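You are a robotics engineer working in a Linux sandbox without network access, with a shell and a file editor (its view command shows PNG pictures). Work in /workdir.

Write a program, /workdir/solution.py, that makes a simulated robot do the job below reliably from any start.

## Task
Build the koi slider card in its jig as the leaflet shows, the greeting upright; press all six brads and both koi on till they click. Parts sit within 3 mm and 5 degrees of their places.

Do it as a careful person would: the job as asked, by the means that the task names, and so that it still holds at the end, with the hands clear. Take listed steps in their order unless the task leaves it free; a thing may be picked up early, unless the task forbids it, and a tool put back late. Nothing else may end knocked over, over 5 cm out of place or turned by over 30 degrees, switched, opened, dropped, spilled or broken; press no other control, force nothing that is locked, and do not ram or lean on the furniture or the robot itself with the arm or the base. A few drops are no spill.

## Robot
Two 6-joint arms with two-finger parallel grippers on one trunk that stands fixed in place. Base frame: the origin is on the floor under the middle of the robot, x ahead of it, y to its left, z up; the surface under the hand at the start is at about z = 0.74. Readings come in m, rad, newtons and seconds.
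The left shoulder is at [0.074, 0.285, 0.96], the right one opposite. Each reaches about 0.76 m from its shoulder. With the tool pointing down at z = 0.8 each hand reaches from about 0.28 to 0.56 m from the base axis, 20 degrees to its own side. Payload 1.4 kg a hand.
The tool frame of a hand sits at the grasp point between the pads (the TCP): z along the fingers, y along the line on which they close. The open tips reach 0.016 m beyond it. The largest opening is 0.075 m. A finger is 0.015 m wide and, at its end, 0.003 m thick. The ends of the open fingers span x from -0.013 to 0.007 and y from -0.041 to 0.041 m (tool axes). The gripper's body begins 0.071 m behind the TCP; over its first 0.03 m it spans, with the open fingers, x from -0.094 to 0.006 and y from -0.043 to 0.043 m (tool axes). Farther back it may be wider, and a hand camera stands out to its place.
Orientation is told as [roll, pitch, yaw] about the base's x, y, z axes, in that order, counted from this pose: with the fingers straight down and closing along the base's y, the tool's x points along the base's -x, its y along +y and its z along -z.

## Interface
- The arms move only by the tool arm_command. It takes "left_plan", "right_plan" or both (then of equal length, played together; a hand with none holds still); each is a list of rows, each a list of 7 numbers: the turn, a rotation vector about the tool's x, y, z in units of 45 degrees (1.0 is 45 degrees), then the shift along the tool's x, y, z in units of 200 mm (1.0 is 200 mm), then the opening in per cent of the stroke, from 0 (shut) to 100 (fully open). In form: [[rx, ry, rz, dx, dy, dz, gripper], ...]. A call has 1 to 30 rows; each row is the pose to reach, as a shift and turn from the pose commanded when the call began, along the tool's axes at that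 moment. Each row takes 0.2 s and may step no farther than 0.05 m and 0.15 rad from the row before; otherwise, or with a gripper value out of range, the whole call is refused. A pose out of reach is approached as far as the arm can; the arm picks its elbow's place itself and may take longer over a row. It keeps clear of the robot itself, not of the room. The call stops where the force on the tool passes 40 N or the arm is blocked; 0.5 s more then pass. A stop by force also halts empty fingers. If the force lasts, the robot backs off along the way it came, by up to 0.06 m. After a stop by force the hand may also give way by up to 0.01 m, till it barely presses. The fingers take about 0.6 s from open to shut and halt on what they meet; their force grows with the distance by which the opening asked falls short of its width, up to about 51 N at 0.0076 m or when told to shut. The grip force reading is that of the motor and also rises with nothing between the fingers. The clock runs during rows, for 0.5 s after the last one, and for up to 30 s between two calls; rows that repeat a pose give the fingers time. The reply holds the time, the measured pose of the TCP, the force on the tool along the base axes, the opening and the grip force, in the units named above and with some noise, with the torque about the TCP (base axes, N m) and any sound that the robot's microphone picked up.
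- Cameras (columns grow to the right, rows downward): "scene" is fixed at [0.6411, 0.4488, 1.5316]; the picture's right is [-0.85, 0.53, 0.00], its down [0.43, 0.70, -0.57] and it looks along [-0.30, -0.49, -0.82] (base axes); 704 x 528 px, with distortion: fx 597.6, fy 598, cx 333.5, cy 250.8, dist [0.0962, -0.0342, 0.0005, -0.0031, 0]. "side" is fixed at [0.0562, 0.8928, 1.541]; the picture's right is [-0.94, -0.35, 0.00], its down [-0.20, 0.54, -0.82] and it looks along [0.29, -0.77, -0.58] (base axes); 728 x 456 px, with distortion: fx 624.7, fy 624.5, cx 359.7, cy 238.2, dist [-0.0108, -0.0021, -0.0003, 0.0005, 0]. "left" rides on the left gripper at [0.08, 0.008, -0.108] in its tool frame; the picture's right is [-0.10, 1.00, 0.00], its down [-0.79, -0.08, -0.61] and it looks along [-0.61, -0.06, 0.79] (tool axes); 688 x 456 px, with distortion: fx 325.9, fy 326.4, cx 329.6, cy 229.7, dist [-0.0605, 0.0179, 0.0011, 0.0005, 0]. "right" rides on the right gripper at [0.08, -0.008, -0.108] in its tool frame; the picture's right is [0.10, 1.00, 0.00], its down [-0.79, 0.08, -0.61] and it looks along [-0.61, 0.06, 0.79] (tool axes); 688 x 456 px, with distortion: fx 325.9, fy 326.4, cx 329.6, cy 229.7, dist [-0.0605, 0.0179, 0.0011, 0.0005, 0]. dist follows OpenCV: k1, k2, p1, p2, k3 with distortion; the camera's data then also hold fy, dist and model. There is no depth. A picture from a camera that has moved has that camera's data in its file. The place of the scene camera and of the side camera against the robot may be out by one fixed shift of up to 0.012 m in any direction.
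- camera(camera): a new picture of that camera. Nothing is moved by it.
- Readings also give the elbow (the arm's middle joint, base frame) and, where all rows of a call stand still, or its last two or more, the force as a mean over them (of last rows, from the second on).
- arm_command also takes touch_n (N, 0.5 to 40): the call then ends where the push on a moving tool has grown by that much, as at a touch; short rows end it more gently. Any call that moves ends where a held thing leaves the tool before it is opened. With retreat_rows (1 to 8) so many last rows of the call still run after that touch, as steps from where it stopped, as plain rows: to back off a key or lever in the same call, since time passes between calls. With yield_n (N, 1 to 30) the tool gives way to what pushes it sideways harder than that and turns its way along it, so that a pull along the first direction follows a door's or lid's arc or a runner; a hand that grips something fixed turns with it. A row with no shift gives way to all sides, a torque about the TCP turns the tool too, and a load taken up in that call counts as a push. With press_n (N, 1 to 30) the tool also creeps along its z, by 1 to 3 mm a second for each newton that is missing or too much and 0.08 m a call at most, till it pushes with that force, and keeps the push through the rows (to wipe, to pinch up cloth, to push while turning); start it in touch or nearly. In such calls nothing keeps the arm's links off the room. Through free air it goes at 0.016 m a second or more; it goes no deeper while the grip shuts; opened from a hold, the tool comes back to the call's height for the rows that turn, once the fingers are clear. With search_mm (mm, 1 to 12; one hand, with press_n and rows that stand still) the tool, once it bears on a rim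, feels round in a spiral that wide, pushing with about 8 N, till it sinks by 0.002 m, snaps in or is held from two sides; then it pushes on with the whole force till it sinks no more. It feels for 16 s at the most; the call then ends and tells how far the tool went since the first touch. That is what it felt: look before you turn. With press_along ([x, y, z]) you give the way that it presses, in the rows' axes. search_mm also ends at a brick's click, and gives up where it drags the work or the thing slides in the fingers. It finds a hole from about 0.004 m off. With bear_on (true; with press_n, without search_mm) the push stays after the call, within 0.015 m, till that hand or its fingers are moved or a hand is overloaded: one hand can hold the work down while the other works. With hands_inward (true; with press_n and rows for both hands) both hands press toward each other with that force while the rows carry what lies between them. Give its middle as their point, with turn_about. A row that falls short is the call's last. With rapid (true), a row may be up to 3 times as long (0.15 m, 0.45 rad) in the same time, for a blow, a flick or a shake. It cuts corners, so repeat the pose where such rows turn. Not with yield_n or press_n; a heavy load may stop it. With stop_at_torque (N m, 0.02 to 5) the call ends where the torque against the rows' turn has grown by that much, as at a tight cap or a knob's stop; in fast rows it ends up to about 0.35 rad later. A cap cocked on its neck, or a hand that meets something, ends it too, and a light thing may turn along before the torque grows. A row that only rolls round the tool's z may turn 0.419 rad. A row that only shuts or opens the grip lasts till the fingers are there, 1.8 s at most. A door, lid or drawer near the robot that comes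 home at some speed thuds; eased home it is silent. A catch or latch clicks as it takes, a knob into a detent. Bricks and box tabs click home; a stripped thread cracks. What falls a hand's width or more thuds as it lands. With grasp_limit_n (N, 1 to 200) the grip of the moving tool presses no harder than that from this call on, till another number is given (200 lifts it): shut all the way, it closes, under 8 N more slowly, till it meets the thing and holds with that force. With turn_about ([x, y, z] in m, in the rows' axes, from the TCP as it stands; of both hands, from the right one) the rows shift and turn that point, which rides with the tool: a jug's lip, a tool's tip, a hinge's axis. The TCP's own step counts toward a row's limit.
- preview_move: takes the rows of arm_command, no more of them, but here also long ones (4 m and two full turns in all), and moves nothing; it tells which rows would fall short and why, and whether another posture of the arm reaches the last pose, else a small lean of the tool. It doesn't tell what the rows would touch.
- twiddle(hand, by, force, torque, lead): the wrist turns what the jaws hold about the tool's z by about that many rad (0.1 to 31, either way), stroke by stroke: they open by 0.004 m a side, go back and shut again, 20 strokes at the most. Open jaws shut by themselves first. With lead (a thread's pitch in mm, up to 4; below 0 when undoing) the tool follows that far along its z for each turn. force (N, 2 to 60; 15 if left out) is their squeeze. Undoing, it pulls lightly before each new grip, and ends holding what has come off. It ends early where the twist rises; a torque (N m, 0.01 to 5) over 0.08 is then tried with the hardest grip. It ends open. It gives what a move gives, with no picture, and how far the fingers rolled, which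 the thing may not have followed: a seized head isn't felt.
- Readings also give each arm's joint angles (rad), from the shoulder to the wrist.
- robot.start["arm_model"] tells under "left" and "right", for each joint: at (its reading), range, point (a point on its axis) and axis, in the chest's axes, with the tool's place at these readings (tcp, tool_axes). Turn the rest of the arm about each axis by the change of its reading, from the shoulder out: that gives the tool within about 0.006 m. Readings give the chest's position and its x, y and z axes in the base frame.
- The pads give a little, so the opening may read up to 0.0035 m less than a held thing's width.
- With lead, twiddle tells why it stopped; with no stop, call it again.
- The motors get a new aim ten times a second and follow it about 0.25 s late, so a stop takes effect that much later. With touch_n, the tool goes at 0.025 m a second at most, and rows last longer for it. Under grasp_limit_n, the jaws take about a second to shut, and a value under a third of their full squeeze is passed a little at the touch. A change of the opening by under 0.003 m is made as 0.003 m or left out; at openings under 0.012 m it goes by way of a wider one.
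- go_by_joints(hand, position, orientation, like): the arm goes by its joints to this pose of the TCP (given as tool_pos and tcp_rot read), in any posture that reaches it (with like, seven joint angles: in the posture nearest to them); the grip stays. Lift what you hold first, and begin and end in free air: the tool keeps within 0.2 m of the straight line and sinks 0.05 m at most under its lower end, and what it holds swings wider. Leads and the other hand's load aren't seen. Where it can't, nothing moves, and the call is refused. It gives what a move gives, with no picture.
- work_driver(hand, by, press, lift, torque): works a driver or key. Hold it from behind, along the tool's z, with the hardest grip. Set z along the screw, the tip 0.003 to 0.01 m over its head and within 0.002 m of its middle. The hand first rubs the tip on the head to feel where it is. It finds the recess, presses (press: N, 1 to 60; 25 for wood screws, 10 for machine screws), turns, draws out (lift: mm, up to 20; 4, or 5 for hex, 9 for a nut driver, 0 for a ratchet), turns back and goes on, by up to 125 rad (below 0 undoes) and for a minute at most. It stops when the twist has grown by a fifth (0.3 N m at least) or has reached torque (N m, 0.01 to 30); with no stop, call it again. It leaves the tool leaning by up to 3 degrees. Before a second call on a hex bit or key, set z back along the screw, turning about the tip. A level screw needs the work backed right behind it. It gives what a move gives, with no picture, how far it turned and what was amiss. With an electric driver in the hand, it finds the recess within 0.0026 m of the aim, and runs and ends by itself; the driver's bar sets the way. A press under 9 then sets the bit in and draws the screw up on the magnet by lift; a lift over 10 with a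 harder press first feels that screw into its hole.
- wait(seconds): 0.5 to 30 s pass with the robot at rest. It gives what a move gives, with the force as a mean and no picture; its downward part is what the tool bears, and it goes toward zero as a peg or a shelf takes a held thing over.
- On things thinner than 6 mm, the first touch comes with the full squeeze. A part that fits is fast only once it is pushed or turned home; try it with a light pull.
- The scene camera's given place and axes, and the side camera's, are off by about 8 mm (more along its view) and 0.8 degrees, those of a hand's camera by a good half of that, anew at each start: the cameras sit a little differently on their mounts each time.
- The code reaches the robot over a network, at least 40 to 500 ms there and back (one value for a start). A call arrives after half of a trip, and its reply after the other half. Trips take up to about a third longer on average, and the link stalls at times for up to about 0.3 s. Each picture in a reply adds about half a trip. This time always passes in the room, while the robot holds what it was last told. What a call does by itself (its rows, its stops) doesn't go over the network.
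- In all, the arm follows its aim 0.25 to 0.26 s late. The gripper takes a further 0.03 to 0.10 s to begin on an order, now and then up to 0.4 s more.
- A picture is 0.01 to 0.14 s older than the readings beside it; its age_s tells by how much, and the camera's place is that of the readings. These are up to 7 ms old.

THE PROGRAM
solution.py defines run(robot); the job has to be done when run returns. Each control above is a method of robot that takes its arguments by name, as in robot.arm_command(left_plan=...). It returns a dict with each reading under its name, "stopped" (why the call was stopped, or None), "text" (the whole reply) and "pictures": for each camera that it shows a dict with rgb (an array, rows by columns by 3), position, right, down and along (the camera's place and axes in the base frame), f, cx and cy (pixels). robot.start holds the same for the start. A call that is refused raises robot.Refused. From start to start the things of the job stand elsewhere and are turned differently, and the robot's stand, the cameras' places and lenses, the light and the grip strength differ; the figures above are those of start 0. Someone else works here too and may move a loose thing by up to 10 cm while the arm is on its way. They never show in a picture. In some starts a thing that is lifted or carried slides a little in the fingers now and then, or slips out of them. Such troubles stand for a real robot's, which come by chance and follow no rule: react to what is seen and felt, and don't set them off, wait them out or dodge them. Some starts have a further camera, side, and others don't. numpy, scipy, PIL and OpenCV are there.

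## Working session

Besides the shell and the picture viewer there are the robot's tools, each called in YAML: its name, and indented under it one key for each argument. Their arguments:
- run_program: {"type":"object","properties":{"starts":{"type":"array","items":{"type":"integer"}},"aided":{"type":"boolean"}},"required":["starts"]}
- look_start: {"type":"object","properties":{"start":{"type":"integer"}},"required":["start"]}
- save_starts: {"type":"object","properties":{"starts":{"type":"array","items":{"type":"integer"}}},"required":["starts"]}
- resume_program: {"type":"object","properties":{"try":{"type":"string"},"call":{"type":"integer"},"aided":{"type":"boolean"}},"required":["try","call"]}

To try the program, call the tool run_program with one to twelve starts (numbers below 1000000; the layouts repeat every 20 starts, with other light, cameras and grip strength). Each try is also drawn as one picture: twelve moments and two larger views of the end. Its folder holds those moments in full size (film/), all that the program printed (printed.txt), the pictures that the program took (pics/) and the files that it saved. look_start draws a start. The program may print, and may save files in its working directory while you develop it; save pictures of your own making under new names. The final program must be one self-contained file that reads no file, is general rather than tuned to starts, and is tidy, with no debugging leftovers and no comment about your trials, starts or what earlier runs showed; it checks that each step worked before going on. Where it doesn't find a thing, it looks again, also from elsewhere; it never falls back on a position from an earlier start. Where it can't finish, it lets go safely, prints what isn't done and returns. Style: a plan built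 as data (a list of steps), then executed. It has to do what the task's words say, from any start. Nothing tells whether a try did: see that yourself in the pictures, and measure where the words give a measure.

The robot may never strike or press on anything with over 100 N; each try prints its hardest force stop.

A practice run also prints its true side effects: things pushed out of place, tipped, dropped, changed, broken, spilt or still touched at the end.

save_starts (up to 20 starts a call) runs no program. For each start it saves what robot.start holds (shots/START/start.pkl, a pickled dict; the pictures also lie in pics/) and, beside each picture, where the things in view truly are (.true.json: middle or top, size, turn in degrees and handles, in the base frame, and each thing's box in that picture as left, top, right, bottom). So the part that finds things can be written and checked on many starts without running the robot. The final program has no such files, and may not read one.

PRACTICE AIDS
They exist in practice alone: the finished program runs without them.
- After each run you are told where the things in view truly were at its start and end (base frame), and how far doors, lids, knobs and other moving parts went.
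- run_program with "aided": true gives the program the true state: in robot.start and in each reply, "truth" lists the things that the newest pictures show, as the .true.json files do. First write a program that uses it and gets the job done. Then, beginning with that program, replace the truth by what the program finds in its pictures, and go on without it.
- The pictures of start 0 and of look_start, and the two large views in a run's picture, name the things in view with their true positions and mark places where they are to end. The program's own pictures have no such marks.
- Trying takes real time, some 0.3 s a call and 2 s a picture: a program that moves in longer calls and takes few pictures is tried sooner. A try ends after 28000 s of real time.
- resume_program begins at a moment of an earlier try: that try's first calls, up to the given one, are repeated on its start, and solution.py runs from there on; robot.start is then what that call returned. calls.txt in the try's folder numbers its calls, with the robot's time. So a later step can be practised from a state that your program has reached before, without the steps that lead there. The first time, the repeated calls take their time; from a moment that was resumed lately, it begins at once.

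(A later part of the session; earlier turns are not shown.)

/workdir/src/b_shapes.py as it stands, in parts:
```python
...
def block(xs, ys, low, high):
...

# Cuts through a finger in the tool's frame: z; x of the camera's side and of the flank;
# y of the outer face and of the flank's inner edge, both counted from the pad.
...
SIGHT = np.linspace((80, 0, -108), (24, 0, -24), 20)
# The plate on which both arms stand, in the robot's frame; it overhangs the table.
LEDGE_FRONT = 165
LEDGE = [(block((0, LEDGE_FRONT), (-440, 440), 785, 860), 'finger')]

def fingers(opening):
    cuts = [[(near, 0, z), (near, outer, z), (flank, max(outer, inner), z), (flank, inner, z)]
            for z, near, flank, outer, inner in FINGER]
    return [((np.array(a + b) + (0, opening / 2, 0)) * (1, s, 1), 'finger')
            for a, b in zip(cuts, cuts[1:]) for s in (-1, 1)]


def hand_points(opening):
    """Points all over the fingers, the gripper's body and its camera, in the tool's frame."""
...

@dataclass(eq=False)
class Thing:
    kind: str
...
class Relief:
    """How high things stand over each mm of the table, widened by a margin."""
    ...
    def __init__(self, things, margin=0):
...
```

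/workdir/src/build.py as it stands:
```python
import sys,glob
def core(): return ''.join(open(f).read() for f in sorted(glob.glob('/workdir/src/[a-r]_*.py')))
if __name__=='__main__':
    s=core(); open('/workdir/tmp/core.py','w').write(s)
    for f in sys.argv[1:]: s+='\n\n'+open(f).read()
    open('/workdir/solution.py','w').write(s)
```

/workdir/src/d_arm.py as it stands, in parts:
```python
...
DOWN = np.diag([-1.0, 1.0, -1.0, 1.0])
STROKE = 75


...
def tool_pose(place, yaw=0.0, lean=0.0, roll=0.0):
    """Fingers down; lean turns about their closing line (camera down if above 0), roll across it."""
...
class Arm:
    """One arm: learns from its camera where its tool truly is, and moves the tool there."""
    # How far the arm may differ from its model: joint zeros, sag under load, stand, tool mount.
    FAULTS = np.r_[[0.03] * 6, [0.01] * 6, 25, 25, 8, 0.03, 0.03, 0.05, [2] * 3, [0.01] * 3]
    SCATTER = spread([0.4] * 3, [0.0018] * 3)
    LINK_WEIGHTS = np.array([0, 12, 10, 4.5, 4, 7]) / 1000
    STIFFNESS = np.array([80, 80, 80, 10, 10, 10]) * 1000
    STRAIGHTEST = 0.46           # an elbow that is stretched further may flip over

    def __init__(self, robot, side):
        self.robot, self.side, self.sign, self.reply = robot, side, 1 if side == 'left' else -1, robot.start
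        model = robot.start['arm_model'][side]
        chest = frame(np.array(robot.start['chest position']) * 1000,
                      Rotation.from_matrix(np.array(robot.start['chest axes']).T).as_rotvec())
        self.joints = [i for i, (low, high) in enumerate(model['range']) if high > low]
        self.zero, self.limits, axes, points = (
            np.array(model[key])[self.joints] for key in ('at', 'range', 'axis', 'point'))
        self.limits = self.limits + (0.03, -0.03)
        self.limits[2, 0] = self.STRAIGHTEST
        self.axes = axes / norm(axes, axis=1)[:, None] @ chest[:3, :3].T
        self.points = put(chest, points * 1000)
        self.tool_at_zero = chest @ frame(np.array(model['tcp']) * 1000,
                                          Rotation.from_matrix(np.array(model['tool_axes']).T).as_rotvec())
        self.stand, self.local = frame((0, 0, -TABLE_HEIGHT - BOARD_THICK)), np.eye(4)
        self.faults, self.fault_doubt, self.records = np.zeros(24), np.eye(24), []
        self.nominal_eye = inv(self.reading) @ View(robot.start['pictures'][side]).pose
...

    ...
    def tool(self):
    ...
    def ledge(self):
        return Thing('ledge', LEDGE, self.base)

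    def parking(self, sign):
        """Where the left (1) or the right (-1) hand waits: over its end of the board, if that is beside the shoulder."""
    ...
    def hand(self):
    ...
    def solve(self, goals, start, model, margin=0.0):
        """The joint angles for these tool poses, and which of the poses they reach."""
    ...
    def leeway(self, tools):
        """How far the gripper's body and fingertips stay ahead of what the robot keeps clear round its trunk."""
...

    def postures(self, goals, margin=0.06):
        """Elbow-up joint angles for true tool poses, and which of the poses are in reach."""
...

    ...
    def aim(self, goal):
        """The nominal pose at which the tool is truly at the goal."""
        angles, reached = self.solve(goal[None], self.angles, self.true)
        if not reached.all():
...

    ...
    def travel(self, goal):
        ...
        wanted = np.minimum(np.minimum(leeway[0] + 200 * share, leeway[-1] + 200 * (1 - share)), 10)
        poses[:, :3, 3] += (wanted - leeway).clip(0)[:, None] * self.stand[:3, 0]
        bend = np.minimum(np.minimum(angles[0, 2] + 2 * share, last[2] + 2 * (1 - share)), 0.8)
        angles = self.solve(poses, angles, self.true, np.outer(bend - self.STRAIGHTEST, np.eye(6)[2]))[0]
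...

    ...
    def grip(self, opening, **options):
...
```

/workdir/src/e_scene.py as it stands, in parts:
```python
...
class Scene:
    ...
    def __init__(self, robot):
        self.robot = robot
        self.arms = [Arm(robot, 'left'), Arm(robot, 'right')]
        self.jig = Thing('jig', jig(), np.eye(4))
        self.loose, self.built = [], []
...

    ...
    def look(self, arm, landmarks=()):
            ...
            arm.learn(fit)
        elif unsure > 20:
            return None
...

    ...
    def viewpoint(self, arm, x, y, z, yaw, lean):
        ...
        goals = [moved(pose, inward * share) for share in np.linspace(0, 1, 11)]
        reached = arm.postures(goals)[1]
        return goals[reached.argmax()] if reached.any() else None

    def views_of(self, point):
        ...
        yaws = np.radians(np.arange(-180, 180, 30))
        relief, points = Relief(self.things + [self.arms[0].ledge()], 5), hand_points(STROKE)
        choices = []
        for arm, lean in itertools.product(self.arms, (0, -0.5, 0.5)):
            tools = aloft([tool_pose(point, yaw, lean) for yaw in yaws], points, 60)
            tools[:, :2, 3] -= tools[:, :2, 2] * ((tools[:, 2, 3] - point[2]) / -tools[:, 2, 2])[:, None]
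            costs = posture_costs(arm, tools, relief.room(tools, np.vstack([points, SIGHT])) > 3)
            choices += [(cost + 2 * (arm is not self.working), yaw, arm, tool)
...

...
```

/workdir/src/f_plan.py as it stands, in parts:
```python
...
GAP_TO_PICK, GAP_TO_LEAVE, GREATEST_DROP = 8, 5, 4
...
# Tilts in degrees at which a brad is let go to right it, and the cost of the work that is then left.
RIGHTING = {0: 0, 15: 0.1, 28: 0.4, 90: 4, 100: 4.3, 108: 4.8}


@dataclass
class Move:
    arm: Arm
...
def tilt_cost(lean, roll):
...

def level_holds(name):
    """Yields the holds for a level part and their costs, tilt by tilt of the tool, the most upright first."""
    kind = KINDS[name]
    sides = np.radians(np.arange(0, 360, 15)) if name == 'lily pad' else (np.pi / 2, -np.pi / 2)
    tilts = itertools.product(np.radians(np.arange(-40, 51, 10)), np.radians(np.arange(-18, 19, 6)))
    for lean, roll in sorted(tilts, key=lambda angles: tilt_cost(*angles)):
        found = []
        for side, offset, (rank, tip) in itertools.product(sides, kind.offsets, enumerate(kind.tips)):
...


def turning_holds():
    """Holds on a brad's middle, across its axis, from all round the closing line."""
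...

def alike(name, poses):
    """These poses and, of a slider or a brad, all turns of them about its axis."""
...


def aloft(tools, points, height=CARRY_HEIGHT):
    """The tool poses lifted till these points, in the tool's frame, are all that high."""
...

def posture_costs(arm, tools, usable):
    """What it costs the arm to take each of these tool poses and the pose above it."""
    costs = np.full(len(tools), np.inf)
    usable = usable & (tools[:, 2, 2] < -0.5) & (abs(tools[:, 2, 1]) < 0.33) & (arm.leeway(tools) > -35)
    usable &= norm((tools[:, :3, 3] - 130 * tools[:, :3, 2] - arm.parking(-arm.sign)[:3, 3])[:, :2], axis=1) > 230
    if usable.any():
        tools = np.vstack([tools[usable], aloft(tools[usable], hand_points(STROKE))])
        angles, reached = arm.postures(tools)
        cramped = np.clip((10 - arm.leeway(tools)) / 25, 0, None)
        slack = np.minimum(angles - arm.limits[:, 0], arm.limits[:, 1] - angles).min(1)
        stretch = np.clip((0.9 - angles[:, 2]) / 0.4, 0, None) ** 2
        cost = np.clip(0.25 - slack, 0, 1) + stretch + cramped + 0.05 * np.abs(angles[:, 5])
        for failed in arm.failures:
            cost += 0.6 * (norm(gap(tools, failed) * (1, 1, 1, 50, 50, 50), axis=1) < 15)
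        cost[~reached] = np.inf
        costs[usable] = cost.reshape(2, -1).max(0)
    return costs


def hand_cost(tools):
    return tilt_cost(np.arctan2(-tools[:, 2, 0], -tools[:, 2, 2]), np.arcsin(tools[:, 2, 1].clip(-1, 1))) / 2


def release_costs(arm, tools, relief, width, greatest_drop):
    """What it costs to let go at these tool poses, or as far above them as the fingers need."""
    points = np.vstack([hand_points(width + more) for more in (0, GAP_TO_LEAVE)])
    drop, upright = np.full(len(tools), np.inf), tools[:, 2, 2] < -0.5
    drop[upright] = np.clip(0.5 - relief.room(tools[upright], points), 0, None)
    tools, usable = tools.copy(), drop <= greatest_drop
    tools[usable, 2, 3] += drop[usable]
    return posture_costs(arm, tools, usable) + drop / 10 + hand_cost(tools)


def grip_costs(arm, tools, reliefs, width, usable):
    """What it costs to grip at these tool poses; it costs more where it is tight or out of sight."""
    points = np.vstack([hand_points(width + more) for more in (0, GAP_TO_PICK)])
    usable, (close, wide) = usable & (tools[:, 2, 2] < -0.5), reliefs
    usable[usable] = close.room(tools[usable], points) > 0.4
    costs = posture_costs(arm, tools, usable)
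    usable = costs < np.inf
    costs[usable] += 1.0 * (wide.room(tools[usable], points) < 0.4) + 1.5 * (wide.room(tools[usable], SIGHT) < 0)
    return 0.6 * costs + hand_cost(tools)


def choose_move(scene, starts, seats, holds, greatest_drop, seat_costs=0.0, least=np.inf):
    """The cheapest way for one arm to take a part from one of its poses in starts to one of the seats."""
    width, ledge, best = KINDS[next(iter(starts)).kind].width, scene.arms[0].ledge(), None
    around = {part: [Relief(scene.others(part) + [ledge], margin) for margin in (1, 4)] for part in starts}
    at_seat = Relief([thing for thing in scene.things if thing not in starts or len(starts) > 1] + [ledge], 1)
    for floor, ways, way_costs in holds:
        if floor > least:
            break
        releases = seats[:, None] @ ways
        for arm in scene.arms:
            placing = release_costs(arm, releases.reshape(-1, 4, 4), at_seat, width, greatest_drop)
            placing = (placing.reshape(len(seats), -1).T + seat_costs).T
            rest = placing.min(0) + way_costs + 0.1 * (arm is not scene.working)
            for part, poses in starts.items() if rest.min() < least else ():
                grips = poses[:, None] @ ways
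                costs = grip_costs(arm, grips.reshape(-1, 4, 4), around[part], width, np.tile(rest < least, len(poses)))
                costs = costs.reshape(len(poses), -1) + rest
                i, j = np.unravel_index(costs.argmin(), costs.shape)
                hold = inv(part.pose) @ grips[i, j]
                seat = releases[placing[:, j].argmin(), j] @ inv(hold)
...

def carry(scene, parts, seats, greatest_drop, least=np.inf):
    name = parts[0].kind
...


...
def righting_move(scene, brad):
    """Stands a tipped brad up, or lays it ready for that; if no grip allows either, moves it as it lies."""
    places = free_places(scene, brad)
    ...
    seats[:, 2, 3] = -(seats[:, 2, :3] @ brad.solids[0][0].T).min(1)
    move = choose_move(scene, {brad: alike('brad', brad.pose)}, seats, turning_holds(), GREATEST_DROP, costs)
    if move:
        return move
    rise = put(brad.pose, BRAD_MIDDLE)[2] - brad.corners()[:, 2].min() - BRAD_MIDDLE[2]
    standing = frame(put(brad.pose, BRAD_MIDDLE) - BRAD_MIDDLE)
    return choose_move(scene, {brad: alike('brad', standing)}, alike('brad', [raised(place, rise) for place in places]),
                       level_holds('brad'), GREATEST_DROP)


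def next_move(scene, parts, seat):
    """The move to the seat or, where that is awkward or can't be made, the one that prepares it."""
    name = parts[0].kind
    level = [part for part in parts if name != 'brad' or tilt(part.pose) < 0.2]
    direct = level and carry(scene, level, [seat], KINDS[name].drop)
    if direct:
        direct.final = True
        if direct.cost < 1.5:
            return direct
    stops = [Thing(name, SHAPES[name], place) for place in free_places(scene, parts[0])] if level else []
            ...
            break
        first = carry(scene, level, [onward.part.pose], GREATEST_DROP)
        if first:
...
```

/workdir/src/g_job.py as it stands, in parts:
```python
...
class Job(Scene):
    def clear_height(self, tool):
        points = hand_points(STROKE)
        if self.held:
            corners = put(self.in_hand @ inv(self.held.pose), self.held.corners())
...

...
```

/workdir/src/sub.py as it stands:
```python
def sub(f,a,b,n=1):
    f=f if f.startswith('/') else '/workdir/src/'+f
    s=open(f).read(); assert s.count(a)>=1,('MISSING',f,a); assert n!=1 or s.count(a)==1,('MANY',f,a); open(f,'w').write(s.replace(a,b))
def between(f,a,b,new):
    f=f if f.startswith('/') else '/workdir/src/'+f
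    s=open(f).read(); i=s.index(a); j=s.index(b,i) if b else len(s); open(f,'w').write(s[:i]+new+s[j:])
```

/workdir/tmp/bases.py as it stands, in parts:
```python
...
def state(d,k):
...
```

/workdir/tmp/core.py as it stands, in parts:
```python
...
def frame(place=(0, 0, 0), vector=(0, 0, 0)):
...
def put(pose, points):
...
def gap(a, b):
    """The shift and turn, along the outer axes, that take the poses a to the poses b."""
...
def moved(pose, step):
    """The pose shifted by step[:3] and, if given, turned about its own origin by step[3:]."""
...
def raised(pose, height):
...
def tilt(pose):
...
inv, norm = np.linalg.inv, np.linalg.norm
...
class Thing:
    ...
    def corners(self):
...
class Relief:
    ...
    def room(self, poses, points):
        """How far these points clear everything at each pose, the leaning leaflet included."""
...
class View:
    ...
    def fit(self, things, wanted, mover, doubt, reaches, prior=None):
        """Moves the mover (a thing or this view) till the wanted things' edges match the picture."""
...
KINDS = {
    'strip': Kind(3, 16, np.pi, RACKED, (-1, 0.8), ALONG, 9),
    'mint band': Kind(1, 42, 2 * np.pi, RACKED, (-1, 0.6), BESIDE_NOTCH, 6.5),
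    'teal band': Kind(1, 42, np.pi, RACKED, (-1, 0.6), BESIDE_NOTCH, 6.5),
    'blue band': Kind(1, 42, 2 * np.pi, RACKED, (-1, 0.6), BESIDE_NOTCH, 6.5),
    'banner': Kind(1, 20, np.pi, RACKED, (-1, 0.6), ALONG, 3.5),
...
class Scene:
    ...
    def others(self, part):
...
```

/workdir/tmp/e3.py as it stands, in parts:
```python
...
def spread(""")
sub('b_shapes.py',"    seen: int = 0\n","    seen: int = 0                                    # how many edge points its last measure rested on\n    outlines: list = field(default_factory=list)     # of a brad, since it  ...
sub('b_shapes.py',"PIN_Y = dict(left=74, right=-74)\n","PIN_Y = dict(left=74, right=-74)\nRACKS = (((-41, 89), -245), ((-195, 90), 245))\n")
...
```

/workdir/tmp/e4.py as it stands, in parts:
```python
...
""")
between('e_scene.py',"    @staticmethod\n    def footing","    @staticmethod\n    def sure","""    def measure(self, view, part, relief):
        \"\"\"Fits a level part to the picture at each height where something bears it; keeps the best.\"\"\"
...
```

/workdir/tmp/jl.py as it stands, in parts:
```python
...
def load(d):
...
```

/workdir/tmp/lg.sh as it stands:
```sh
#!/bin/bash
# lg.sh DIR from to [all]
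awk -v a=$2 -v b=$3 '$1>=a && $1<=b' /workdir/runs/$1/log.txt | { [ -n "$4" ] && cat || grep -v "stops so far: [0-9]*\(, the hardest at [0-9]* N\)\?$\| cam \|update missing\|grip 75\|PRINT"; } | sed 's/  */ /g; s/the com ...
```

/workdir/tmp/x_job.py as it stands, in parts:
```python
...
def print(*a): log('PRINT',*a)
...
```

resume_program:
  try: "runs/031_start118"
  call: 456
  aided: true

```text
start 118: the program ran to its end; ended at 900 s after 56 calls; force stops 0; side effects: none; picture: runs/036_start118/film.png
truly, at the start (base frame, m): black spacer strip middle [0.509, -0.3, 0.761], turned -90.0 degrees; black spacer strip middle [0.461, -0.3, 0.761], turned -90.0 degrees; black spacer strip middle [0.413, -0.3, 0.761], turned -90.0 degrees; mint green inked band middle [0.422, 0.19, 0.76], turned -90.0 degrees; teal inked band middle [0.347, 0.19, 0.76], turned -90.0 degrees; blue inked band middle [0.497, 0.19, 0.76], turned -90.0 degrees; greeting banner middle [0.277, 0.19, 0.76], turned -90.0 degrees; lily pad middle [0.277, -0.245, 0.76], turned -90.0 degrees; white slider middle [0.33, 0.044, 0.755], turned -132.0 degrees; lily pad middle [0.277, -0.345, 0.76], turned -90.0 degrees; white slider middle [0.32, -0.095, 0.755], turned -90.0 degrees; orange koi middle [0.347, -0.242, 0.761], turned -90.0 degrees; orange koi middle [0.347, -0.342, 0.761], turned -90.0 degrees; gold brad middle [0.235, 0.224, 0.754], turned 127.0 degrees; gold brad middle [0.219, 0.107, 0.748], turned 111.0 degrees; gold brad middle [0.278, -0.07, 0.754], turned 76.0 degrees
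truly, at the end (base frame, m): black spacer strip middle [0.392, -0.055, 0.754], turned -90.0 degrees; black spacer strip middle [0.481, -0.055, 0.754], turned -90.0 degrees; black spacer strip middle [0.436, -0.055, 0.754], turned -90.0 degrees; mint green inked band middle [0.48, -0.056, 0.757], turned -90.0 degrees; teal inked band middle [0.438, -0.056, 0.757], turned -90.0 degrees; blue inked band middle [0.393, -0.055, 0.757], turned -90.0 degrees; greeting banner middle [0.393, -0.056, 0.76], turned -90.0 degrees; lily pad middle [0.48, 0.018, 0.76], turned -90.0 degrees; white slider middle [0.415, -0.056, 0.758], turned -146.0 degrees; lily pad middle [0.481, -0.129, 0.76], turned -90.0 degrees; white slider middle [0.459, -0.056, 0.758], turned -150.0 degrees; orange koi middle [0.347, -0.242, 0.761], turned -90.0 degrees; orange koi middle [0.347, -0.342, 0.761], turned -90.0 degrees; gold brad middle [0.235, 0.224, 0.754], turned 127.0 degrees; gold brad middle [0.219, 0.107, 0.748], turned 111.0 degrees; gold brad middle [0.278, -0.07, 0.754], turned 75.0 degrees
```

```bash
cd /workdir/tmp; grep TIP ../runs/036*/log.txt; ls ../runs/031_start110/pics | head -50 | tr '\n' ' '; cat rp.py; python3 - <<'EOF'
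from PIL import Image
import glob
fs=sorted(glob.glob('../runs/031_start110/pics/*left.png'))[1:11]
im=Image.new('RGB',(344*4,228*3))
for i,f in enumerate(fs): im.paste(Image.open(f).resize((344,228)),(344*(i%4),228*(i//4)))
f=sorted(glob.glob('../runs/031_start110/pics/*scene.png'))[0]; im.paste(Image.open(f).resize((344,228)),(344*2,456))
im.save('m1.png')
EOF
```

```text
 22 TIP 12.6 12.3 width 0.7 TRUE-est [0.4 -0.7 -0.2] y76 t0
 27 TIP 11.1 12.6 width 0.0 TRUE-est [0.4 -0.7 -0.2] y76 t0
 32 TIP 8.5 8.0 width 12.4 TRUE-est [0.4 -1.7 0.8] y76 t0
 36 TIP 8.1 7.8 width 12.4 TRUE-est [0.4 -1.7 0.8] y75 t0
 40 TIP 7.6 7.7 width 12.4 TRUE-est [0.4 -1.7 0.8] y75 t0
 45 TIP 7.5 7.1 width 12.4 TRUE-est [0.4 -0.7 0.8] y75 t0
 50 TIP 6.3 5.9 width 12.6 TRUE-est [0.4 -1.7 -0.2] y75 t0
 55 TIP 5.5 4.6 width 12.6 TRUE-est [0.4 -0.7 0.8] y75 t0
000_left.json 000_left.png 000_right.json 000_right.png 000_scene.json 000_scene.png 000_side.json 000_side.png 006_left.json 006_left.png 008_left.json 008_left.png 011_left.json 011_left.png 014_left.json 014_left.png 017_left.json 017_left.png 020_left.json 020_left.png 023_left.json 023_left.png 025_left.json 025_left.png 029_left.json 029_left.png 031_left.json 031_left.png 037_right.json 037_right.png 039_right.json 039_right.png 042_right.json 042_right.png 045_right.json 045_right.png 047_right.json 047_right.png 050_right.json 050_right.png 053_right.json 053_right.png 055_right.json 055_right.png 058_right.json 058_right.png 060_right.json 060_right.png 066_left.json 066_left.png """rp(dir, step, stop): replay from the saved state of a step with the run's own or the present solution."""
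import glob,pickle,cv2,sys,types,io,os
from replay import Replay,End
def rp(d,step,stop=None,patch=None,src=None):
    d='/workdir/runs/'+d
    m=types.ModuleType('sol'); sys.modules['sol']=m; exec(compile(open(src or '/workdir/solution.py').read(),'solution.py','exec'),m.__dict__)
    if patch: patch(m)
    R=Replay(d,stop); m.REC=m.Recorder(R)
    try:
        if step<0: m.S=m.Job(m.REC); m.S.find_board(); m.S.survey(); step=0
        else:
            n,b=pickle.load(open(d+'/states.pkl','rb'))[step]
            R.files=R.files[sum(len(r.get('pictures',{})) for _,_,r in R.calls[:n]):]; R.i=m.REC.n=n
            m.S,m.OFF=m._U(io.BytesIO(b)).load()
        for st in m.PLAN[step:]:
            if not m.S.do(st): break
    except End: pass
    return m
def show(m,name='m1.png',view=None,wanted=None,zoom=None,scale=2):
    from ov import overlay
    return overlay(None,view,m.S.things,wanted or m.S.things,scale,zoom)
```

View /workdir/tmp/m1.png

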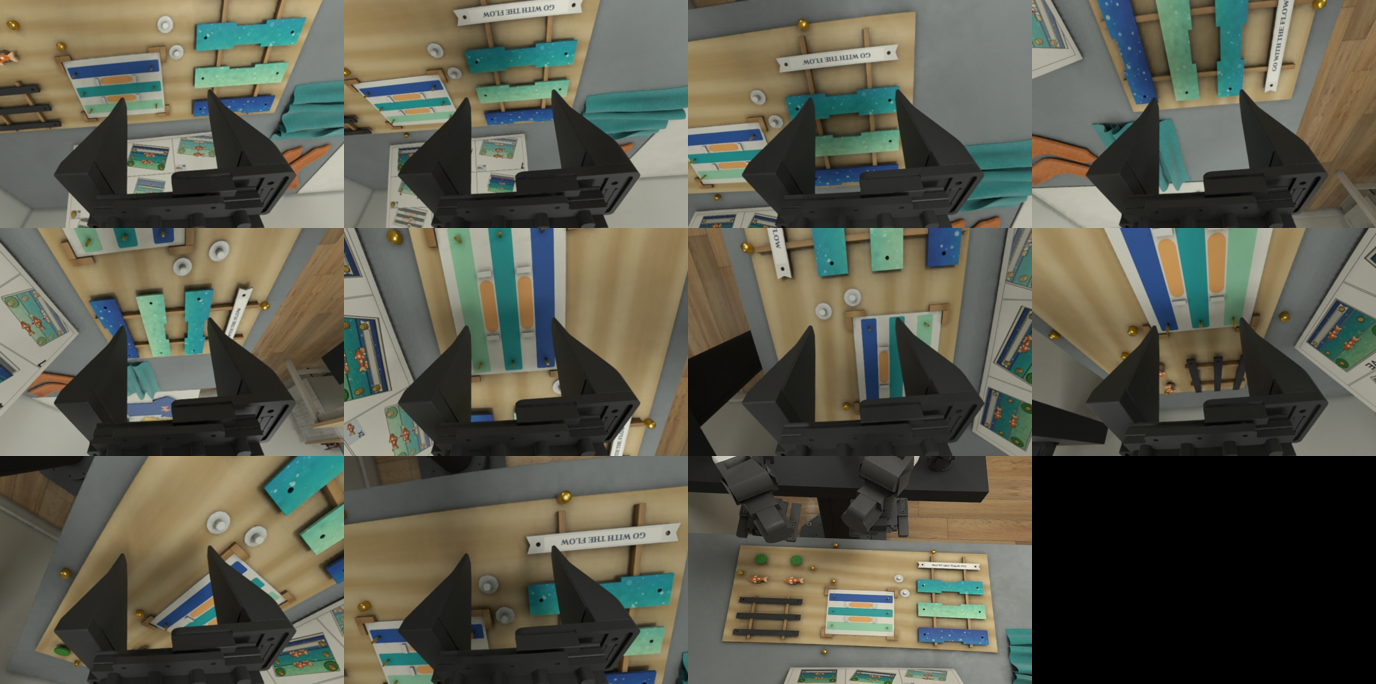

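```bash
cd /workdir/src; cat > /tmp/e1.py <<'EOF'
from sub import *
# ledge
between('b_shapes.py',"LEDGE_FRONT = 165","\n\ndef fingers","""LEDGE_FRONT, LEDGE_Z = 165, (785, 860)
LEDGE = [(block((0, LEDGE_FRONT), (-440, 440), *LEDGE_Z), 'finger')]
""")
sub('b_shapes.py',"@dataclass(eq=False)\nclass Thing","OPEN_HAND = hand_points(STROKE)\n\n\n@dataclass(eq=False)\nclass Thing")
sub('b_shapes.py',"# Cuts through a finger","STROKE = 75\n# Cuts through a finger")
sub('d_arm.py',"STROKE = 75\n","")
sub('d_arm.py',"STRAIGHTEST = 0.46 ","STRAIGHTEST = 0.60 ")
sub('d_arm.py',"    def __init__(self, robot, side):\n","    def __init__(self, robot, side, arms):\n")
sub('d_arm.py',"        model = robot.start['arm_model'][side]\n","        self.arms, model = arms, robot.start['arm_model'][side]\n")
sub('d_arm.py',"""        return Thing('ledge', LEDGE, self.base)
""","""        left, right = (arm.base for arm in self.arms)
        return Thing('ledge', LEDGE, moved(left, gap(left, right) / 2))
""")
sub('d_arm.py',"    def postures(self, goals",'''    def overlap(self, tools):
        """How far the hand would have to move away from the robot to keep a safe distance from the ledge."""
        local = inv(self.ledge().pose) @ tools
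        x, z = (local[..., i, :3] @ OPEN_HAND.T + local[..., i, 3:] for i in (0, 2))
        return ((LEDGE_FRONT + 8 - x) * ((LEDGE_Z[0] - 3 < z) & (z < LEDGE_Z[1] + 3))).max(-1).clip(0)

    def off_ledge(self, tools, least=0.0):
        tools = np.array(tools)
        tools[..., :3, 3] += np.maximum(self.overlap(tools), least)[..., None] * self.stand[:3, 0]
        return tools

    def postures(self, goals''')
sub('d_arm.py',"self.solve(goal[None], self.angles, self.true)","self.solve(self.off_ledge([goal]), self.angles, self.true)")
sub('d_arm.py',"        poses[:, :3, 3] += (wanted - leeway).clip(0)[:, None] * self.stand[:3, 0]\n","        poses = self.off_ledge(poses, wanted - leeway)\n")
sub('e_scene.py',"        self.arms = [Arm(robot, 'left'), Arm(robot, 'right')]\n","        self.arms = []\n        self.arms += [Arm(robot, side, self.arms) for side in ('left', 'right')]\n")
sub('e_scene.py',"        elif unsure > 20:","        elif unsure > 20 or fit.seen > 100 and fit.support < 0.35:")
sub('e_scene.py',"""        reached = arm.postures(goals)[1]
        return goals""","""        angles, reached = arm.postures(goals)
        reached &= angles[:, 2] > Arm.EASY_BEND
        return goals""")
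sub('d_arm.py',"\n\n    def __init__(self, robot, side, arms)","\n    EASY_BEND = 0.9              # one that is bent less than this may fall short of its aim\n\n    def __init__(self, robot, side, arms)")
sub('e_scene.py',"""        relief, points = Relief(self.things + [self.arms[0].ledge()], 5), hand_points(STROKE)
        choices = []
""","""        relief, choices = Relief(self.things + [self.arms[0].ledge()], 5), []
""")
sub('e_scene.py',"for yaw in yaws], points, 60)","for yaw in yaws], OPEN_HAND, 60)")
sub('e_scene.py',"np.vstack([points, SIGHT])","np.vstack([OPEN_HAND, SIGHT])")
sub('g_job.py',"        points = hand_points(STROKE)\n","        points = OPEN_HAND\n")
# planner
between('f_plan.py',"def posture_costs","def hand_cost",'''def posture_costs(arm, tools, usable):
    """What it costs the arm to take each of these tool poses and the pose above it."""
    costs = np.full(len(tools), np.inf)
    usable = usable & (tools[:, 2, 2] < -0.5) & (abs(tools[:, 2, 1]) < 0.35) & (arm.leeway(tools) > -35)
    usable &= norm((tools[:, :3, 3] - 130 * tools[:, :3, 2] - arm.parking(-arm.sign)[:3, 3])[:, :2], axis=1) > 230
    usable &= arm.span(tools) < 530
    usable[usable] = arm.overlap(tools[usable]) == 0
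    if usable.any():
        tools = np.vstack([tools[usable], arm.off_ledge(aloft(tools[usable], OPEN_HAND))])
        angles, reached = arm.postures(tools)
        cramped = np.clip((10 - arm.leeway(tools)) / 25, 0, None)
        slack = np.minimum(angles - arm.limits[:, 0], arm.limits[:, 1] - angles).min(1)
        stretch = 2 * np.clip((Arm.EASY_BEND - angles[:, 2]) / 0.25, 0, None) ** 2
        cost = np.clip(0.25 - slack, 0, 1) + stretch + cramped + 0.05 * np.abs(angles[:, 5])
        for failed in arm.failures:
            cost += 0.6 * (norm(gap(tools, failed) * (1, 1, 1, 50, 50, 50), axis=1) < 15)
        cost[~reached] = np.inf
        costs[usable] = cost.reshape(2, -1).max(0)
    return costs


''')
sub('d_arm.py',"    def overlap(self, tools)",'''    def span(self, tools):
        """About how far the wrist is from the shoulder."""
        wrist = put(inv(self.tool_at_zero), self.points[5] + self.axes[5] * (self.points[3] - self.points[5]) @ self.axes[5])
        return norm(tools[:, :3] @ (*wrist, 1) - put(self.base, self.points[1]), axis=1)

    def overlap(self, tools)''')
EOF
PYTHONPATH=. python3 /tmp/e1.py; grep -n "ledge" f_plan.py
```

```text
73:        tools = np.vstack([tools[usable], arm.off_ledge(aloft(tools[usable], OPEN_HAND))])
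113:    width, ledge, best = KINDS[next(iter(starts)).kind].width, scene.arms[0].ledge(), None
114:    around = {part: [Relief(scene.others(part) + [ledge], margin) for margin in (1, 4)] for part in starts}
115:    at_seat = Relief([thing for thing in scene.things if thing not in starts or len(starts) > 1] + [ledge], 1)
```

```bash
cd /workdir/src; cat > /tmp/e1.py <<'EOF'
from sub import *
between('d_arm.py',"    def span(self, tools)","    def overlap(self, tools)",'''    def may_reach(self, tools):
        """A quick test that rules out tool poses: too tilted, too far, or too near the robot or its other hand."""
        shoulder = put(self.base, (*self.points[0, :2], self.points[1, 2]))
        other = self.parking(-self.sign)[:2, 3]
        usable = ((tools[:, 2, 2] < -0.5) & (abs(tools[:, 2, 1]) < 0.35) & (self.leeway(tools) > -35)
                  & (norm(tools[:, :3] @ (-44, 0, -240, 1) - shoulder, axis=1) < 550)
                  & (norm(tools[:, :2] @ (0, 0, -130, 1) - other, axis=1) > 230))
        usable[usable] = self.overlap(tools[usable]) == 0
        return usable

''')
between('f_plan.py',"    usable = usable & (tools[:, 2, 2] < -0.5) & (abs","    if usable.any():","    usable = usable & arm.may_reach(tools)\n")
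between('f_plan.py',"def release_costs","def carry(",'''def release_costs(arm, tools, relief, width, greatest_drop):
    """What it costs to let go at these tool poses, or as far above them as the fingers need."""
    points = np.vstack([hand_points(width + more) for more in (0, GAP_TO_LEAVE)])
    drop, possible = np.full(len(tools), np.inf), arm.may_reach(tools)
    drop[possible] = np.clip(0.5 - relief.room(tools[possible], points), 0, None)
    tools, usable = tools.copy(), drop <= greatest_drop
    tools[usable, 2, 3] += drop[usable]
    return posture_costs(arm, tools, usable) + drop / 10 + hand_cost(tools)


def grip_costs(arm, part, tools, reliefs):
    """What it costs to grip at these tool poses; it costs more where it is tight, askew or out of sight."""
    points = np.vstack([hand_points(KINDS[part.kind].width + more) for more in (0, GAP_TO_PICK)])
    skew = abs(tools[:, :3, 1] @ part.pose[:3, 2])
    usable, (close, wide) = arm.may_reach(tools) & (skew < 0.35), reliefs
    usable[usable] = close.room(tools[usable], points) > 0.4
    costs = posture_costs(arm, tools, usable)
    usable = costs < np.inf
    costs[usable] += 1.0 * (wide.room(tools[usable], points) < 0.4) + 1.5 * (wide.room(tools[usable], SIGHT) < 0)
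    return 0.6 * costs + hand_cost(tools) + 2 * skew * (tilt(part.pose) > 0.2)


def choose_move(scene, starts, seats, holds, greatest_drop, seat_costs=0.0, least=np.inf):
    """The cheapest way for one arm to take a part from one of its poses in starts to one of the seats."""
    width, best = KINDS[next(iter(starts)).kind].width, None
    around = {part: (Relief(scene.others(part), 1), Relief(scene.others(part) + [scene.arms[0].ledge()], 4))
              for part in starts}
    at_seat = Relief([thing for thing in scene.things if thing not in starts or len(starts) > 1], 1)
    for floor, ways, way_costs in holds:
        if floor > least:
            break
        for arm in scene.arms:
            if not arm.may_reach((seats[:, None] @ ways).reshape(-1, 4, 4)).any():
                continue
            grips = [(part, grip) for part, poses in starts.items() for grip in poses[:, None] @ ways]
            picking = np.hstack([grip_costs(arm, part, (poses[:, None] @ ways).reshape(-1, 4, 4), around[part])
                                 for part, poses in starts.items()]).reshape(len(grips), -1)
            picking += way_costs + 0.1 * (arm is not scene.working)
            worthy = np.flatnonzero(picking.min(0) < least)
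            if not len(worthy):
                continue
            releases = seats[:, None] @ ways[worthy]
            placing = release_costs(arm, releases.reshape(-1, 4, 4), at_seat, width, greatest_drop)
            placing = (placing.reshape(len(seats), -1).T + seat_costs).T
            costs = picking[:, worthy] + placing.min(0)
            i, j = np.unravel_index(costs.argmin(), costs.shape)
            if costs[i, j] < least:
                (part, grip), least = grips[i], costs[i, j]
                hold = inv(part.pose) @ grip[worthy[j]]
                best = Move(arm, part, hold, releases[placing[:, j].argmin(), j] @ inv(hold), least)
    return best


''')
sub('f_plan.py',"def alike(name",'''def pinching_holds():
    """Yields holds with one point of the pads on the origin, tilt by tilt of the tool."""
    for lean, roll in tilts(5, 5, 20):
        holds = [tool_pose((0, 0, 0), 0, lean, roll) @ frame((-x, 0, -z)) for x, z in PINCHES]
        yield tilt_cost(lean, roll), np.array(holds), np.array(list(PINCHES.values()))


def alike(name''')
sub('f_plan.py',"def level_holds(name):",'''def tilts(lean_step, roll_step, most_roll):
    """Pairs of the tool's lean and roll, the most upright first."""
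    pairs = itertools.product(np.arange(-40, 51, lean_step), np.arange(-most_roll, most_roll + 1, roll_step))
    return sorted(np.radians(list(pairs)), key=lambda pair: tilt_cost(*pair))


def level_holds(name):''')
sub('f_plan.py',"""    tilts = itertools.product(np.radians(np.arange(-40, 51, 10)), np.radians(np.arange(-18, 19, 6)))
    for lean, roll in sorted(tilts, key=lambda angles: tilt_cost(*angles)):
""","    for lean, roll in tilts(10, 6, 18):\n")
sub('f_plan.py',"tilt by tilt of the tool, the most upright first.","tilt by tilt of the tool.")
sub('f_plan.py',"108: 4.8}\n","""108: 4.8}
# Points of the pads (x and z) and heights along a brad at which the two may meet, and what they cost.
PINCHES = {(1, 13): 0, (1, 14): 0.2, (4.5, 14): 0.3, (-3, 14): 0.3, (-6, 11): 0.4}
PINCH_HEIGHTS = {4.5: 0, 7: 0.2, 2: 0.3, 9: 0.9}
""")
between('f_plan.py',"    move = choose_move(scene, {brad: alike('brad', brad.pose)}","def next_move",'''    move = choose_move(scene, {brad: alike('brad', brad.pose)}, seats, turning_holds(), GREATEST_DROP, costs)
    return move or shift(scene, [brad], places)


def shift(scene, parts, places):
    """Takes one of the parts, as it lies, to one of the places. A brad is pinched wherever the pads get at it."""
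    if parts[0].kind != 'brad':
        return carry(scene, parts, places, GREATEST_DROP)
    best = None
    for brad, (height, cost) in itertools.product(parts, PINCH_HEIGHTS.items()):
        point = put(brad.pose, (0, 0, height))
        seats = [raised(place, point[2] - brad.corners()[:, 2].min()) for place in places]
        best = choose_move(scene, {brad: alike('brad', frame(point))}, alike('brad', seats), pinching_holds(),
                           GREATEST_DROP, cost, best.cost if best else np.inf) or best
    return best


''')
sub('f_plan.py',"first = carry(scene, level, [onward.part.pose], GREATEST_DROP)","first = shift(scene, level, [onward.part.pose])")
sub('f_plan.py',"    \"\"\"Stands a tipped brad up, or lays it ready for that; if no grip allows either, moves it as it lies.\"\"\"","    \"\"\"Stands a tipped brad up, or lays it ready for that; if no grip allows either, moves it as it lies.\"\"\"")
EOF
PYTHONPATH=. python3 /tmp/e1.py; python3 build.py; cd ../tmp; python3 - <<'EOF'
# store the surveyed parts of each layout for the offline planner
from bases import *
import os
for l in range(20):
    ds=[d for d in sorted(glob.glob(f'../runs/0[23]*_start{l}')+glob.glob(f'../runs/0[23]*_start{l+100}')) if os.path.exists(d+'/states.pkl') and 0 in pickle.load(open(d+'/states.pkl','rb'))]
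    if l in (3,6) or not ds: print(l,'kept'); continue
    S=state(ds[-1].split('/')[-1],0); pickle.dump([(t.kind,t.pose) for t in S.loose],open(f'found_{l}.pkl','wb')); print(l,ds[-1],len(S.loose),end='; ')
EOF
(OMP_NUM_THREADS=1 timeout 560 python3 plantest.py '[2,10,14,0]' > o1.txt &) ; OMP_NUM_THREADS=1 timeout 560 python3 plantest.py '[12,18,4,9]' ; sleep 20; cat o1.txt
```

```text
0 ../runs/031_start100 19; 1 ../runs/029_start1 19; 2 ../runs/031_start102 18; 3 kept
4 ../runs/029_start4 19; 5 ../runs/029_start5 20; 6 kept
7 ../runs/029_start7 19; 8 ../runs/031_start108 19; 9 ../runs/029_start9 19; 10 ../runs/031_start110 19; 11 ../runs/029_start11 19; 12 ../runs/031_start112 19; 13 ../runs/031_start113 19; 14 ../runs/031_start114 19; 15 ../runs/031_start115 19; 16 ../runs/031_start116 19; 17 ../runs/031_start117 18; 18 ../runs/031_start118 18; 19 ../runs/031_start119 19; 12 60s striR c1.6 y-30 l40 r-0/l40 r0 e137/95 | striR c1.1 y-28 l30 r0/l30 r-0 e170/113 | striR c0.7 y-23 l10 r-0 e88/95 | slidL c0.3 y-1 l-10 r0/l-10 r-0 e141/96 | slidL c0.1 y-0 l-0 r0/l-0 r-0 e168/95 | mintL c0.7 y-24 l-20 r0 e160/104 | tealL c1.0 y30 l10 r-0 e203/112 | blueL c0.8 y28 l-0 r-0 e108/125 | lilyL c0.5 y3 l20 r-0 e119/128 | lilyR c0.6 y-2 l20 r0/l20 r-0 e251/97 | bannL c0.6 y21 l0 r0/l0 r-0 e235/121 | bradL c0.1 y-1 l-0 r0 e124/96 | bradR c0.4 y0 l20 r0 e244/96 | bradL c0.1 y-1 l-0 r0 e148/95 | bradR>(-35,-140 t0) c0.7 y0 l-5 r0 e223/98 | bradR c0.1 y0 l-0 r0 e110/98 | bradL>(-140,105 t0) c1.3 y0 l-5 r0 e185/179 | bradL c0.0 y-0 l-0 r0 e188/125 | bradL>(-134,102 t90) c1.2 y14 l-5 r0/l-5 r-0 e197/179 | bradL>(-140,70 t15) c0.8 y-5 l40 r-0/l-35 r0 e267/137 | bradL c0.1 y-0 l-0 r0 e179/97 | koiL c0.7 y2 l30 r0/l30 r-0 e105/117 | koiR c0.6 y-8 l20 r-0 e203/94
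18 13s striR c0.6 y-21 l-0 r0 e195/98 | striR c0.5 y-21 l-0 r0 e170/130 | striR c0.5 y-21 l-0 r0 e139/155 | slidR c0.0 y1 l0 r-0/l-0 r0 e184/96 | slidR c0.0 y1 l0 r-0/l-0 r0 e114/119 | mintL c1.1 y33 l20 r0 e191/90 | tealL c0.9 y30 l10 r-0/l10 r0 e222/97 | blueL c0.8 y28 l-0 r-0/l0 r0 e136/98 | lilyR c0.5 y-3 l-10 r0 e234/96 | lilyR c0.2 y0 l0 r0/l-0 r-0 e235/97 | bradL c0.2 y-1 l-0 r0 e121/96 | bradR c0.1 y1 l-0 r0 e128/96 | bradR c0.1 y0 l-0 r0 e137/96 | bradR c0.1 y2 l-10 r0 e124/109 | bradL c0.8 y2 l-10 r0 e250/100 | brad NONE [-217.  158.   -2.] | koiR c0.2 y-3 l0 r0/l-0 r0 e220/105 | koiR c0.1 y-3 l-0 r0/l-0 r-0 e227/134
4 41s striR c2.0 y15 l-30 r12 e161/100 | striR c1.3 y-8 l40 r0 e90/100 | striR c1.4 y-21 l-0 r-12/l0 r-12 e95/103 | slidR c0.6 y2 l-40 r-0 e128/91 | slidR c0.3 y-2 l20 r-0 e172/98 | mintL c2.4 y68 l40 r6 e137/94 | tealL c1.7 y64 l20 r6 e191/105 | blueL c1.8 y30 l10 r6 e82/106 | lilyL c0.8 y4 l30 r0/l30 r-0 e95/109 | lilyR c0.9 y-2 l30 r-0 e252/117 | bannL c0.9 y26 l20 r0 e213/103 | bradL c0.6 y4 l30 r0 e192/114 | bradR c0.7 y2 l30 r0 e231/117 | bradL c0.3 y0 l-20 r0 e166/96 | bradR c0.3 y3 l-10 r0/l-10 r-0 e96/95 | bradL c0.7 y2 l30 r0 e108/169 | bradR>(-140,-105 t0) c1.6 y-1 l40 r0 e97/241 | bradR c0.1 y0 l-0 r0 e152/98 | koiR c0.7 y-11 l-30 r0 e159/86 | koiR c0.6 y-11 l-30 r0/l-30 r-0 e177/127
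9 59s striL c1.9 y8 l40 r6 e95/106 | striR>(-23,-225 t0) c0.8 y15 l-30 r-0 e96/136 | striL c1.7 y66 l30 r0 e89/120 | striR c2.3 y-28 l30 r-12 e93/91 | slidL c0.3 y-1 l-10 r-0/l-10 r0 e123/94 | slidL c0.1 y-0 l0 r0/l-0 r-0 e136/99 | mintL c1.2 y-24 l-20 r-6 e119/100 | tealL c0.9 y-28 l-0 r-0/l-0 r0 e170/100 | blueL c1.5 y24 l-20 r6 e84/116 | lilyL c0.4 y-3 l-10 r0/l-10 r-0 e95/95 | lilyL c0.8 y5 l30 r0 e133/98 | bannL c0.5 y21 l-0 r0/l0 r0 e210/125 | bradL c0.2 y-1 l-10 r0 e154/94 | bradL c0.6 y3 l30 r0/l30 r-0 e157/114 | bradL c0.1 y-1 l-0 r0 e96/94 | bradL>(-140,-0 t0) c0.4 y0 l5 r0 e224/177 | bradL c0.2 y-5 l-20 r0/l-20 r-0 e131/98 | bradR>(-140,-35 t0) c1.5 y-4 l45 r0 e92/182 | bradL c0.1 y-0 l-0 r0 e152/110 | bradL>(-136,-36 t40) c0.9 y3 l-0 r0/l-0 r-0 e225/156 | bradL>(-140,-0 t15) c0.2 y7 l10 r0/l-15 r0 e177/125 | bradL c0.1 y-0 l-0 r0 e162/93 | koiL c0.5 y-3 l10 r6 e93/97 | koiL c1.1 y4 l40 r0 e101/139
2 14s striR c0.6 y-21 l-0 r0/l-0 r-0 e220/134 | striR c0.5 y-21 l-0 r-0/l-0 r0 e196/158 | striR c0.5 y-21 l0 r-0/l-0 r0 e170/177 | slidR c0.0 y1 l-0 r-0/l0 r0 e155/123 | mintL c0.7 y30 l10 r-0/l10 r0 e211/102 | tealL c0.8 y28 l-0 r-0/l0 r-0 e236/102 | blueL c0.8 y28 l-0 r-0/l-0 r0 e167/127 | lilyR c0.4 y-2 l-10 r-0 e243/93 | lilyR c0.2 y0 l0 r-0/l0 r0 e256/137 | bannR>(-31,-225 t0) c1.8 y-28 l30 r18 e143/181 | bannR c0.5 y-21 l0 r-0/l-0 r0 e222/176 | bradR c0.1 y-1 l-10 r0/l-10 r-0 e237/93 | bradR c0.1 y0 l-10 r0 e243/107 | bradR c0.1 y-1 l-10 r0/l-10 r-0 e224/109 | bradR c0.1 y2 l-10 r0 e202/135 | bradR c0.3 y0 l-30 r0 e229/111 | bradR>(35,-140 t0) c3.2 y0 l-25 r0 e189/127 | bradR c0.0 y0 l-0 r0 e158/184 | koiR c0.1 y-3 l-0 r-0 e241/138 | koiR c0.1 y-3 l0 r0/l-0 r0 e248/159
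10 42s striL c2.5 y68 l40 r6 e101/106 | striR c2.3 y-30 l40 r-6 e122/89 | striR c1.8 y-26 l20 r-12 e93/95 | slidL c0.4 y-5 l-20 r-0/l-20 r0 e137/94 | slidL c0.1 y-0 l-0 r-0/l-0 r0 e129/100 | mintL c1.3 y-24 l-20 r-6 e133/91 | tealL c1.1 y-26 l-10 r0 e172/99 | blueL c1.5 y26 l-10 r6 e84/112 | lilyL c0.5 y1 l20 r0/l20 r-0 e123/104 | lilyR c1.3 y-4 l40 r-0 e263/115 | bannL c0.6 y21 l0 r0/l-0 r0 e213/107 | bradL c0.3 y0 l20 r0 e255/103 | bradL c0.6 y4 l30 r0 e172/93 | bradL c0.1 y0 l10 r0/l10 r-0 e119/101 | bradR c0.7 y-2 l30 r0/l30 r-0 e231/110 | bradL c0.2 y0 l10 r0 e182/136 | bradR>(-175,35 t0) c3.1 y-5 l45 r15 e77/179 | bradL c0.2 y-0 l-0 r0 e176/92 | koiL c0.8 y-0 l20 r6 e90/96 | koiR>(-140,-140 t0) c0.2 y-3 l-0 r-0/l0 r0 e162/140 | koiL c0.3 y-3 l10 r0/l10 r-0 e111/94
14 9s striR c0.6 y-21 l-0 r0 e195/98 | striR c0.5 y-21 l-0 r0/l0 r0 e170/130 | striR c0.5 y-21 l0 r0/l-0 r0 e139/155 | slidR c0.0 y1 l-0 r-0 e124/96 | slidR c0.0 y1 l-0 r-0/l-0 r0 e184/119 | mintL c1.1 y33 l20 r-0/l20 r0 e189/90 | tealL c0.9 y30 l10 r-0 e222/98 | blueL c0.8 y28 l-0 r-0/l-0 r0 e135/98 | lilyR c0.5 y-3 l-10 r-0 e234/96 | lilyR c0.2 y0 l0 r0/l-0 r-0 e236/97 | bannL c0.6 y21 l-0 r0 e242/92 | bradL c0.1 y-1 l-0 r0 e178/96 | bradR c0.1 y0 l-0 r0 e203/97 | bradR c0.1 y0 l-0 r0 e221/96 | bradR c0.1 y0 l-10 r0 e242/109 | bradR c0.1 y3 l-10 r0/l-10 r-0 e183/104 | bradR>(-35,-140 t108) c5.6 y0 l-25 r-0/l47 r-0 e160/261 | bradR>(-35,140 t28) c1.1 y0 l-20 r-0/l42 r-0 e112/181 | bradR c0.1 y-1 l-0 r0 e94/159 | koiR c0.1 y-3 l-0 r-0/l-0 r0 e220/105 | koiR c0.1 y-3 l-0 r-0/l-0 r0 e227/134
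0 38s striR c0.9 y19 l-10 r-0 e166/94 | striR c0.5 y-21 l-0 r-0/l-0 r0 e138/93 | striR c0.5 y-21 l-0 r0 e96/127 | slidR c0.1 y1 l0 r0/l-0 r0 e101/95 | slidR c0.1 y1 l0 r-0/l0 r0 e130/98 | mintL c1.5 y37 l40 r0/l40 r-0 e164/94 | tealL c1.5 y35 l30 r-0/l30 r0 e205/111 | blueL c1.0 y30 l10 r-0/l10 r0 e101/92 | lilyR c0.9 y-3 l30 r-0/l30 r0 e269/116 | lilyR c0.3 y-1 l0 r0/l-0 r-0 e225/97 | bannL c0.9 y26 l20 r0/l20 r-0 e235/116 | bradL c0.4 y3 l20 r0 e132/90 | bradR c0.2 y0 l-0 r0 e141/96 | bradR c0.2 y-1 l-20 r0 e131/100 | bradR c0.1 y-1 l-0 r0 e241/94 | bradR>(-140,-70 t0) c0.6 y0 l-5 r0 e190/172 | bradR c0.1 y0 l-0 r0 e182/99 | bradL>(-140,-70 t0) c1.2 y0 l35 r0 e95/168 | bradR c0.1 y0 l-0 r0 e182/128 | koiR c0.4 y-7 l-10 r0 e190/121 | koiR c0.1 y-3 l-0 r-0/l-0 r0 e197/100
```

```bash
cd /workdir; for x in "100 700 722" "115 640 660" "117 570 586" "117 620 637" "117 680 698"; do set -- $x; echo "-- $1"; tmp/lg.sh 031_start$1 $2 $3 | grep -v "update\|known" | tail -6; done
```

```text
-- 100
706 === brad left at [-219.3 1.3 -9 0 0 0] RELAY cost 2.83 grip [-216.4 1.3 12.4 0 10 0] seat [-105 -35 0 0 0 45] release [-102.9 -32.9 21.4 0 10 45] 
709 fit brad seen 59 sup 0.75 [-220.6 0.6 -9.1 0 0 0] mv [-1.3 -0.7 -0.1 0 0 0] 
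713 lower left 0.6 calls 4 miss [0.5 -0.3 -0.6 -2.2 -3.4 0.6] lag 1.7 Fz 0.8
714 fit brad seen 59 sup 0.73 [-221.3 0.7 -9.1 0 0 0] mv [-0.6 0.1 0 0 0 0] 
721 lower left 2.4 calls 7 miss [-0.4 1.7 -2.4 4.8 1 -1.8] lag 12.3 Fz 4.8
722 grip 40.1 width 40.0 force 0.1
-- 115
645 === brad right at [-226.1 9.4 2.5 180 0 0] RELAY cost 6.43 grip [-220.9 9.4 9.4 0 20 0] seat [-35 -140 9.1 -180 -72 0] release [-40 -140 16.2 0 -5
648 fit brad seen 59 sup 0.71 [-226.6 9.3 2.4 180 0 0] mv [-0.6 -0.1 -0.1 0 0 0] T [0.6 -0.3 1.8] y91 t90
653 lower left 0.0 calls 5 miss [0.7 0.5 0 -0.2 -2.3 1.6] lag 0.3 Fz 1.1
654 fit brad seen 59 sup 0.69 [-227.3 9.4 2.4 -180 0 0] mv [-0.7 0.1 -0.1 0 0 0] T [1.3 -0.4 1.9] y91 t90
659 lower left 3.2 calls 5 miss [-0.2 -1.1 -3.2 -1 -1.4 -1] lag 7.1 Fz 4.7
660 grip 39.3 width 39.6 force 0.0
-- 117
572 === brad left at [-223.1 300.6 -9 0 0 0] final cost 0.88 grip [-220.1 300.6 9.6 0 10 0] seat [0 74 10 0 0 -60] release [1.5 71.4 28.6 0 10 -60] 6.
574 fit brad seen 59 sup 0.95 [-222.5 299.8 -9 0 0 0] mv [0.5 -0.8 0 0 0 0] T [0.5 0.2 -0.3] y126 t0
579 lower left -0.8 calls 5 miss [0.9 0.5 0.8 1.5 -0.1 -2.4] lag 1.2 Fz 0.7
580 fit brad seen 59 sup 0.97 [-221.9 299.6 -8.9 0 0 0] mv [0.6 -0.2 0.1 0 0 0] T [-0.1 0.4 -0.3] y126 t0
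585 lower left 3.8 calls 5 miss [-1 -1 -3.8 -8.1 1 -7.1] lag 9.9 Fz 7.3
586 grip 40.3 width 40.3 force 0.0
-- 117
624 === brad left at [-222.4 299.9 -9 0 0 0] final cost 1.24 grip [-219.5 299.9 9.6 0 10 0] seat [0 74 10 0 0 -60] release [1.5 71.4 28.6 0 10 -60] 7.
626 fit brad seen 59 sup 0.92 [-221.9 299.4 -9 0 0 0] mv [0.6 -0.5 0 0 0 0] T [-0.1 0.6 -0.3] y126 t0
631 lower left -0.6 calls 5 miss [1.7 0.7 0.6 2.3 -6.9 1.2] lag 3.0 Fz 0.7
632 fit brad seen 59 sup 0.93 [-221.8 299.8 -9 0 0 0] mv [0 0.4 0 0 0 0] T [-0.2 0.2 -0.3] y126 t0
636 lower left 4.7 calls 4 miss [-1.1 -0.4 -4.7 -5 2.1 1.1] lag 8.4 Fz 5.9
637 grip 40.0 width 40.0 force 0.1
-- 117
683 === brad right at [-207.2 -324.8 0 0 0 0] final cost 0.61 grip [-200.8 -321.1 17.9 0 30 30] seat [0 -74 10 0 0 -105] release [1.9 -81.1 27.9 0 30 
687 fit brad seen 59 sup 0.92 [-207.2 -324.5 0 0 0 0] mv [0 0.3 0 0 0 0] 
691 lower left -0.4 calls 4 miss [-0.3 0.6 0.4 4.2 1.8 0] lag 1.3 Fz 0.0
692 fit brad seen 59 sup 0.75 [-207.3 -324.6 0 0 0 0] mv [-0.1 -0.1 0 0 0 0] 
697 lower left 4.3 calls 5 miss [-0.9 0.2 -4.3 4.5 5.5 2.5] lag 10.2 Fz 5.4
698 grip 40.3 width 40.3 force 0.1
```

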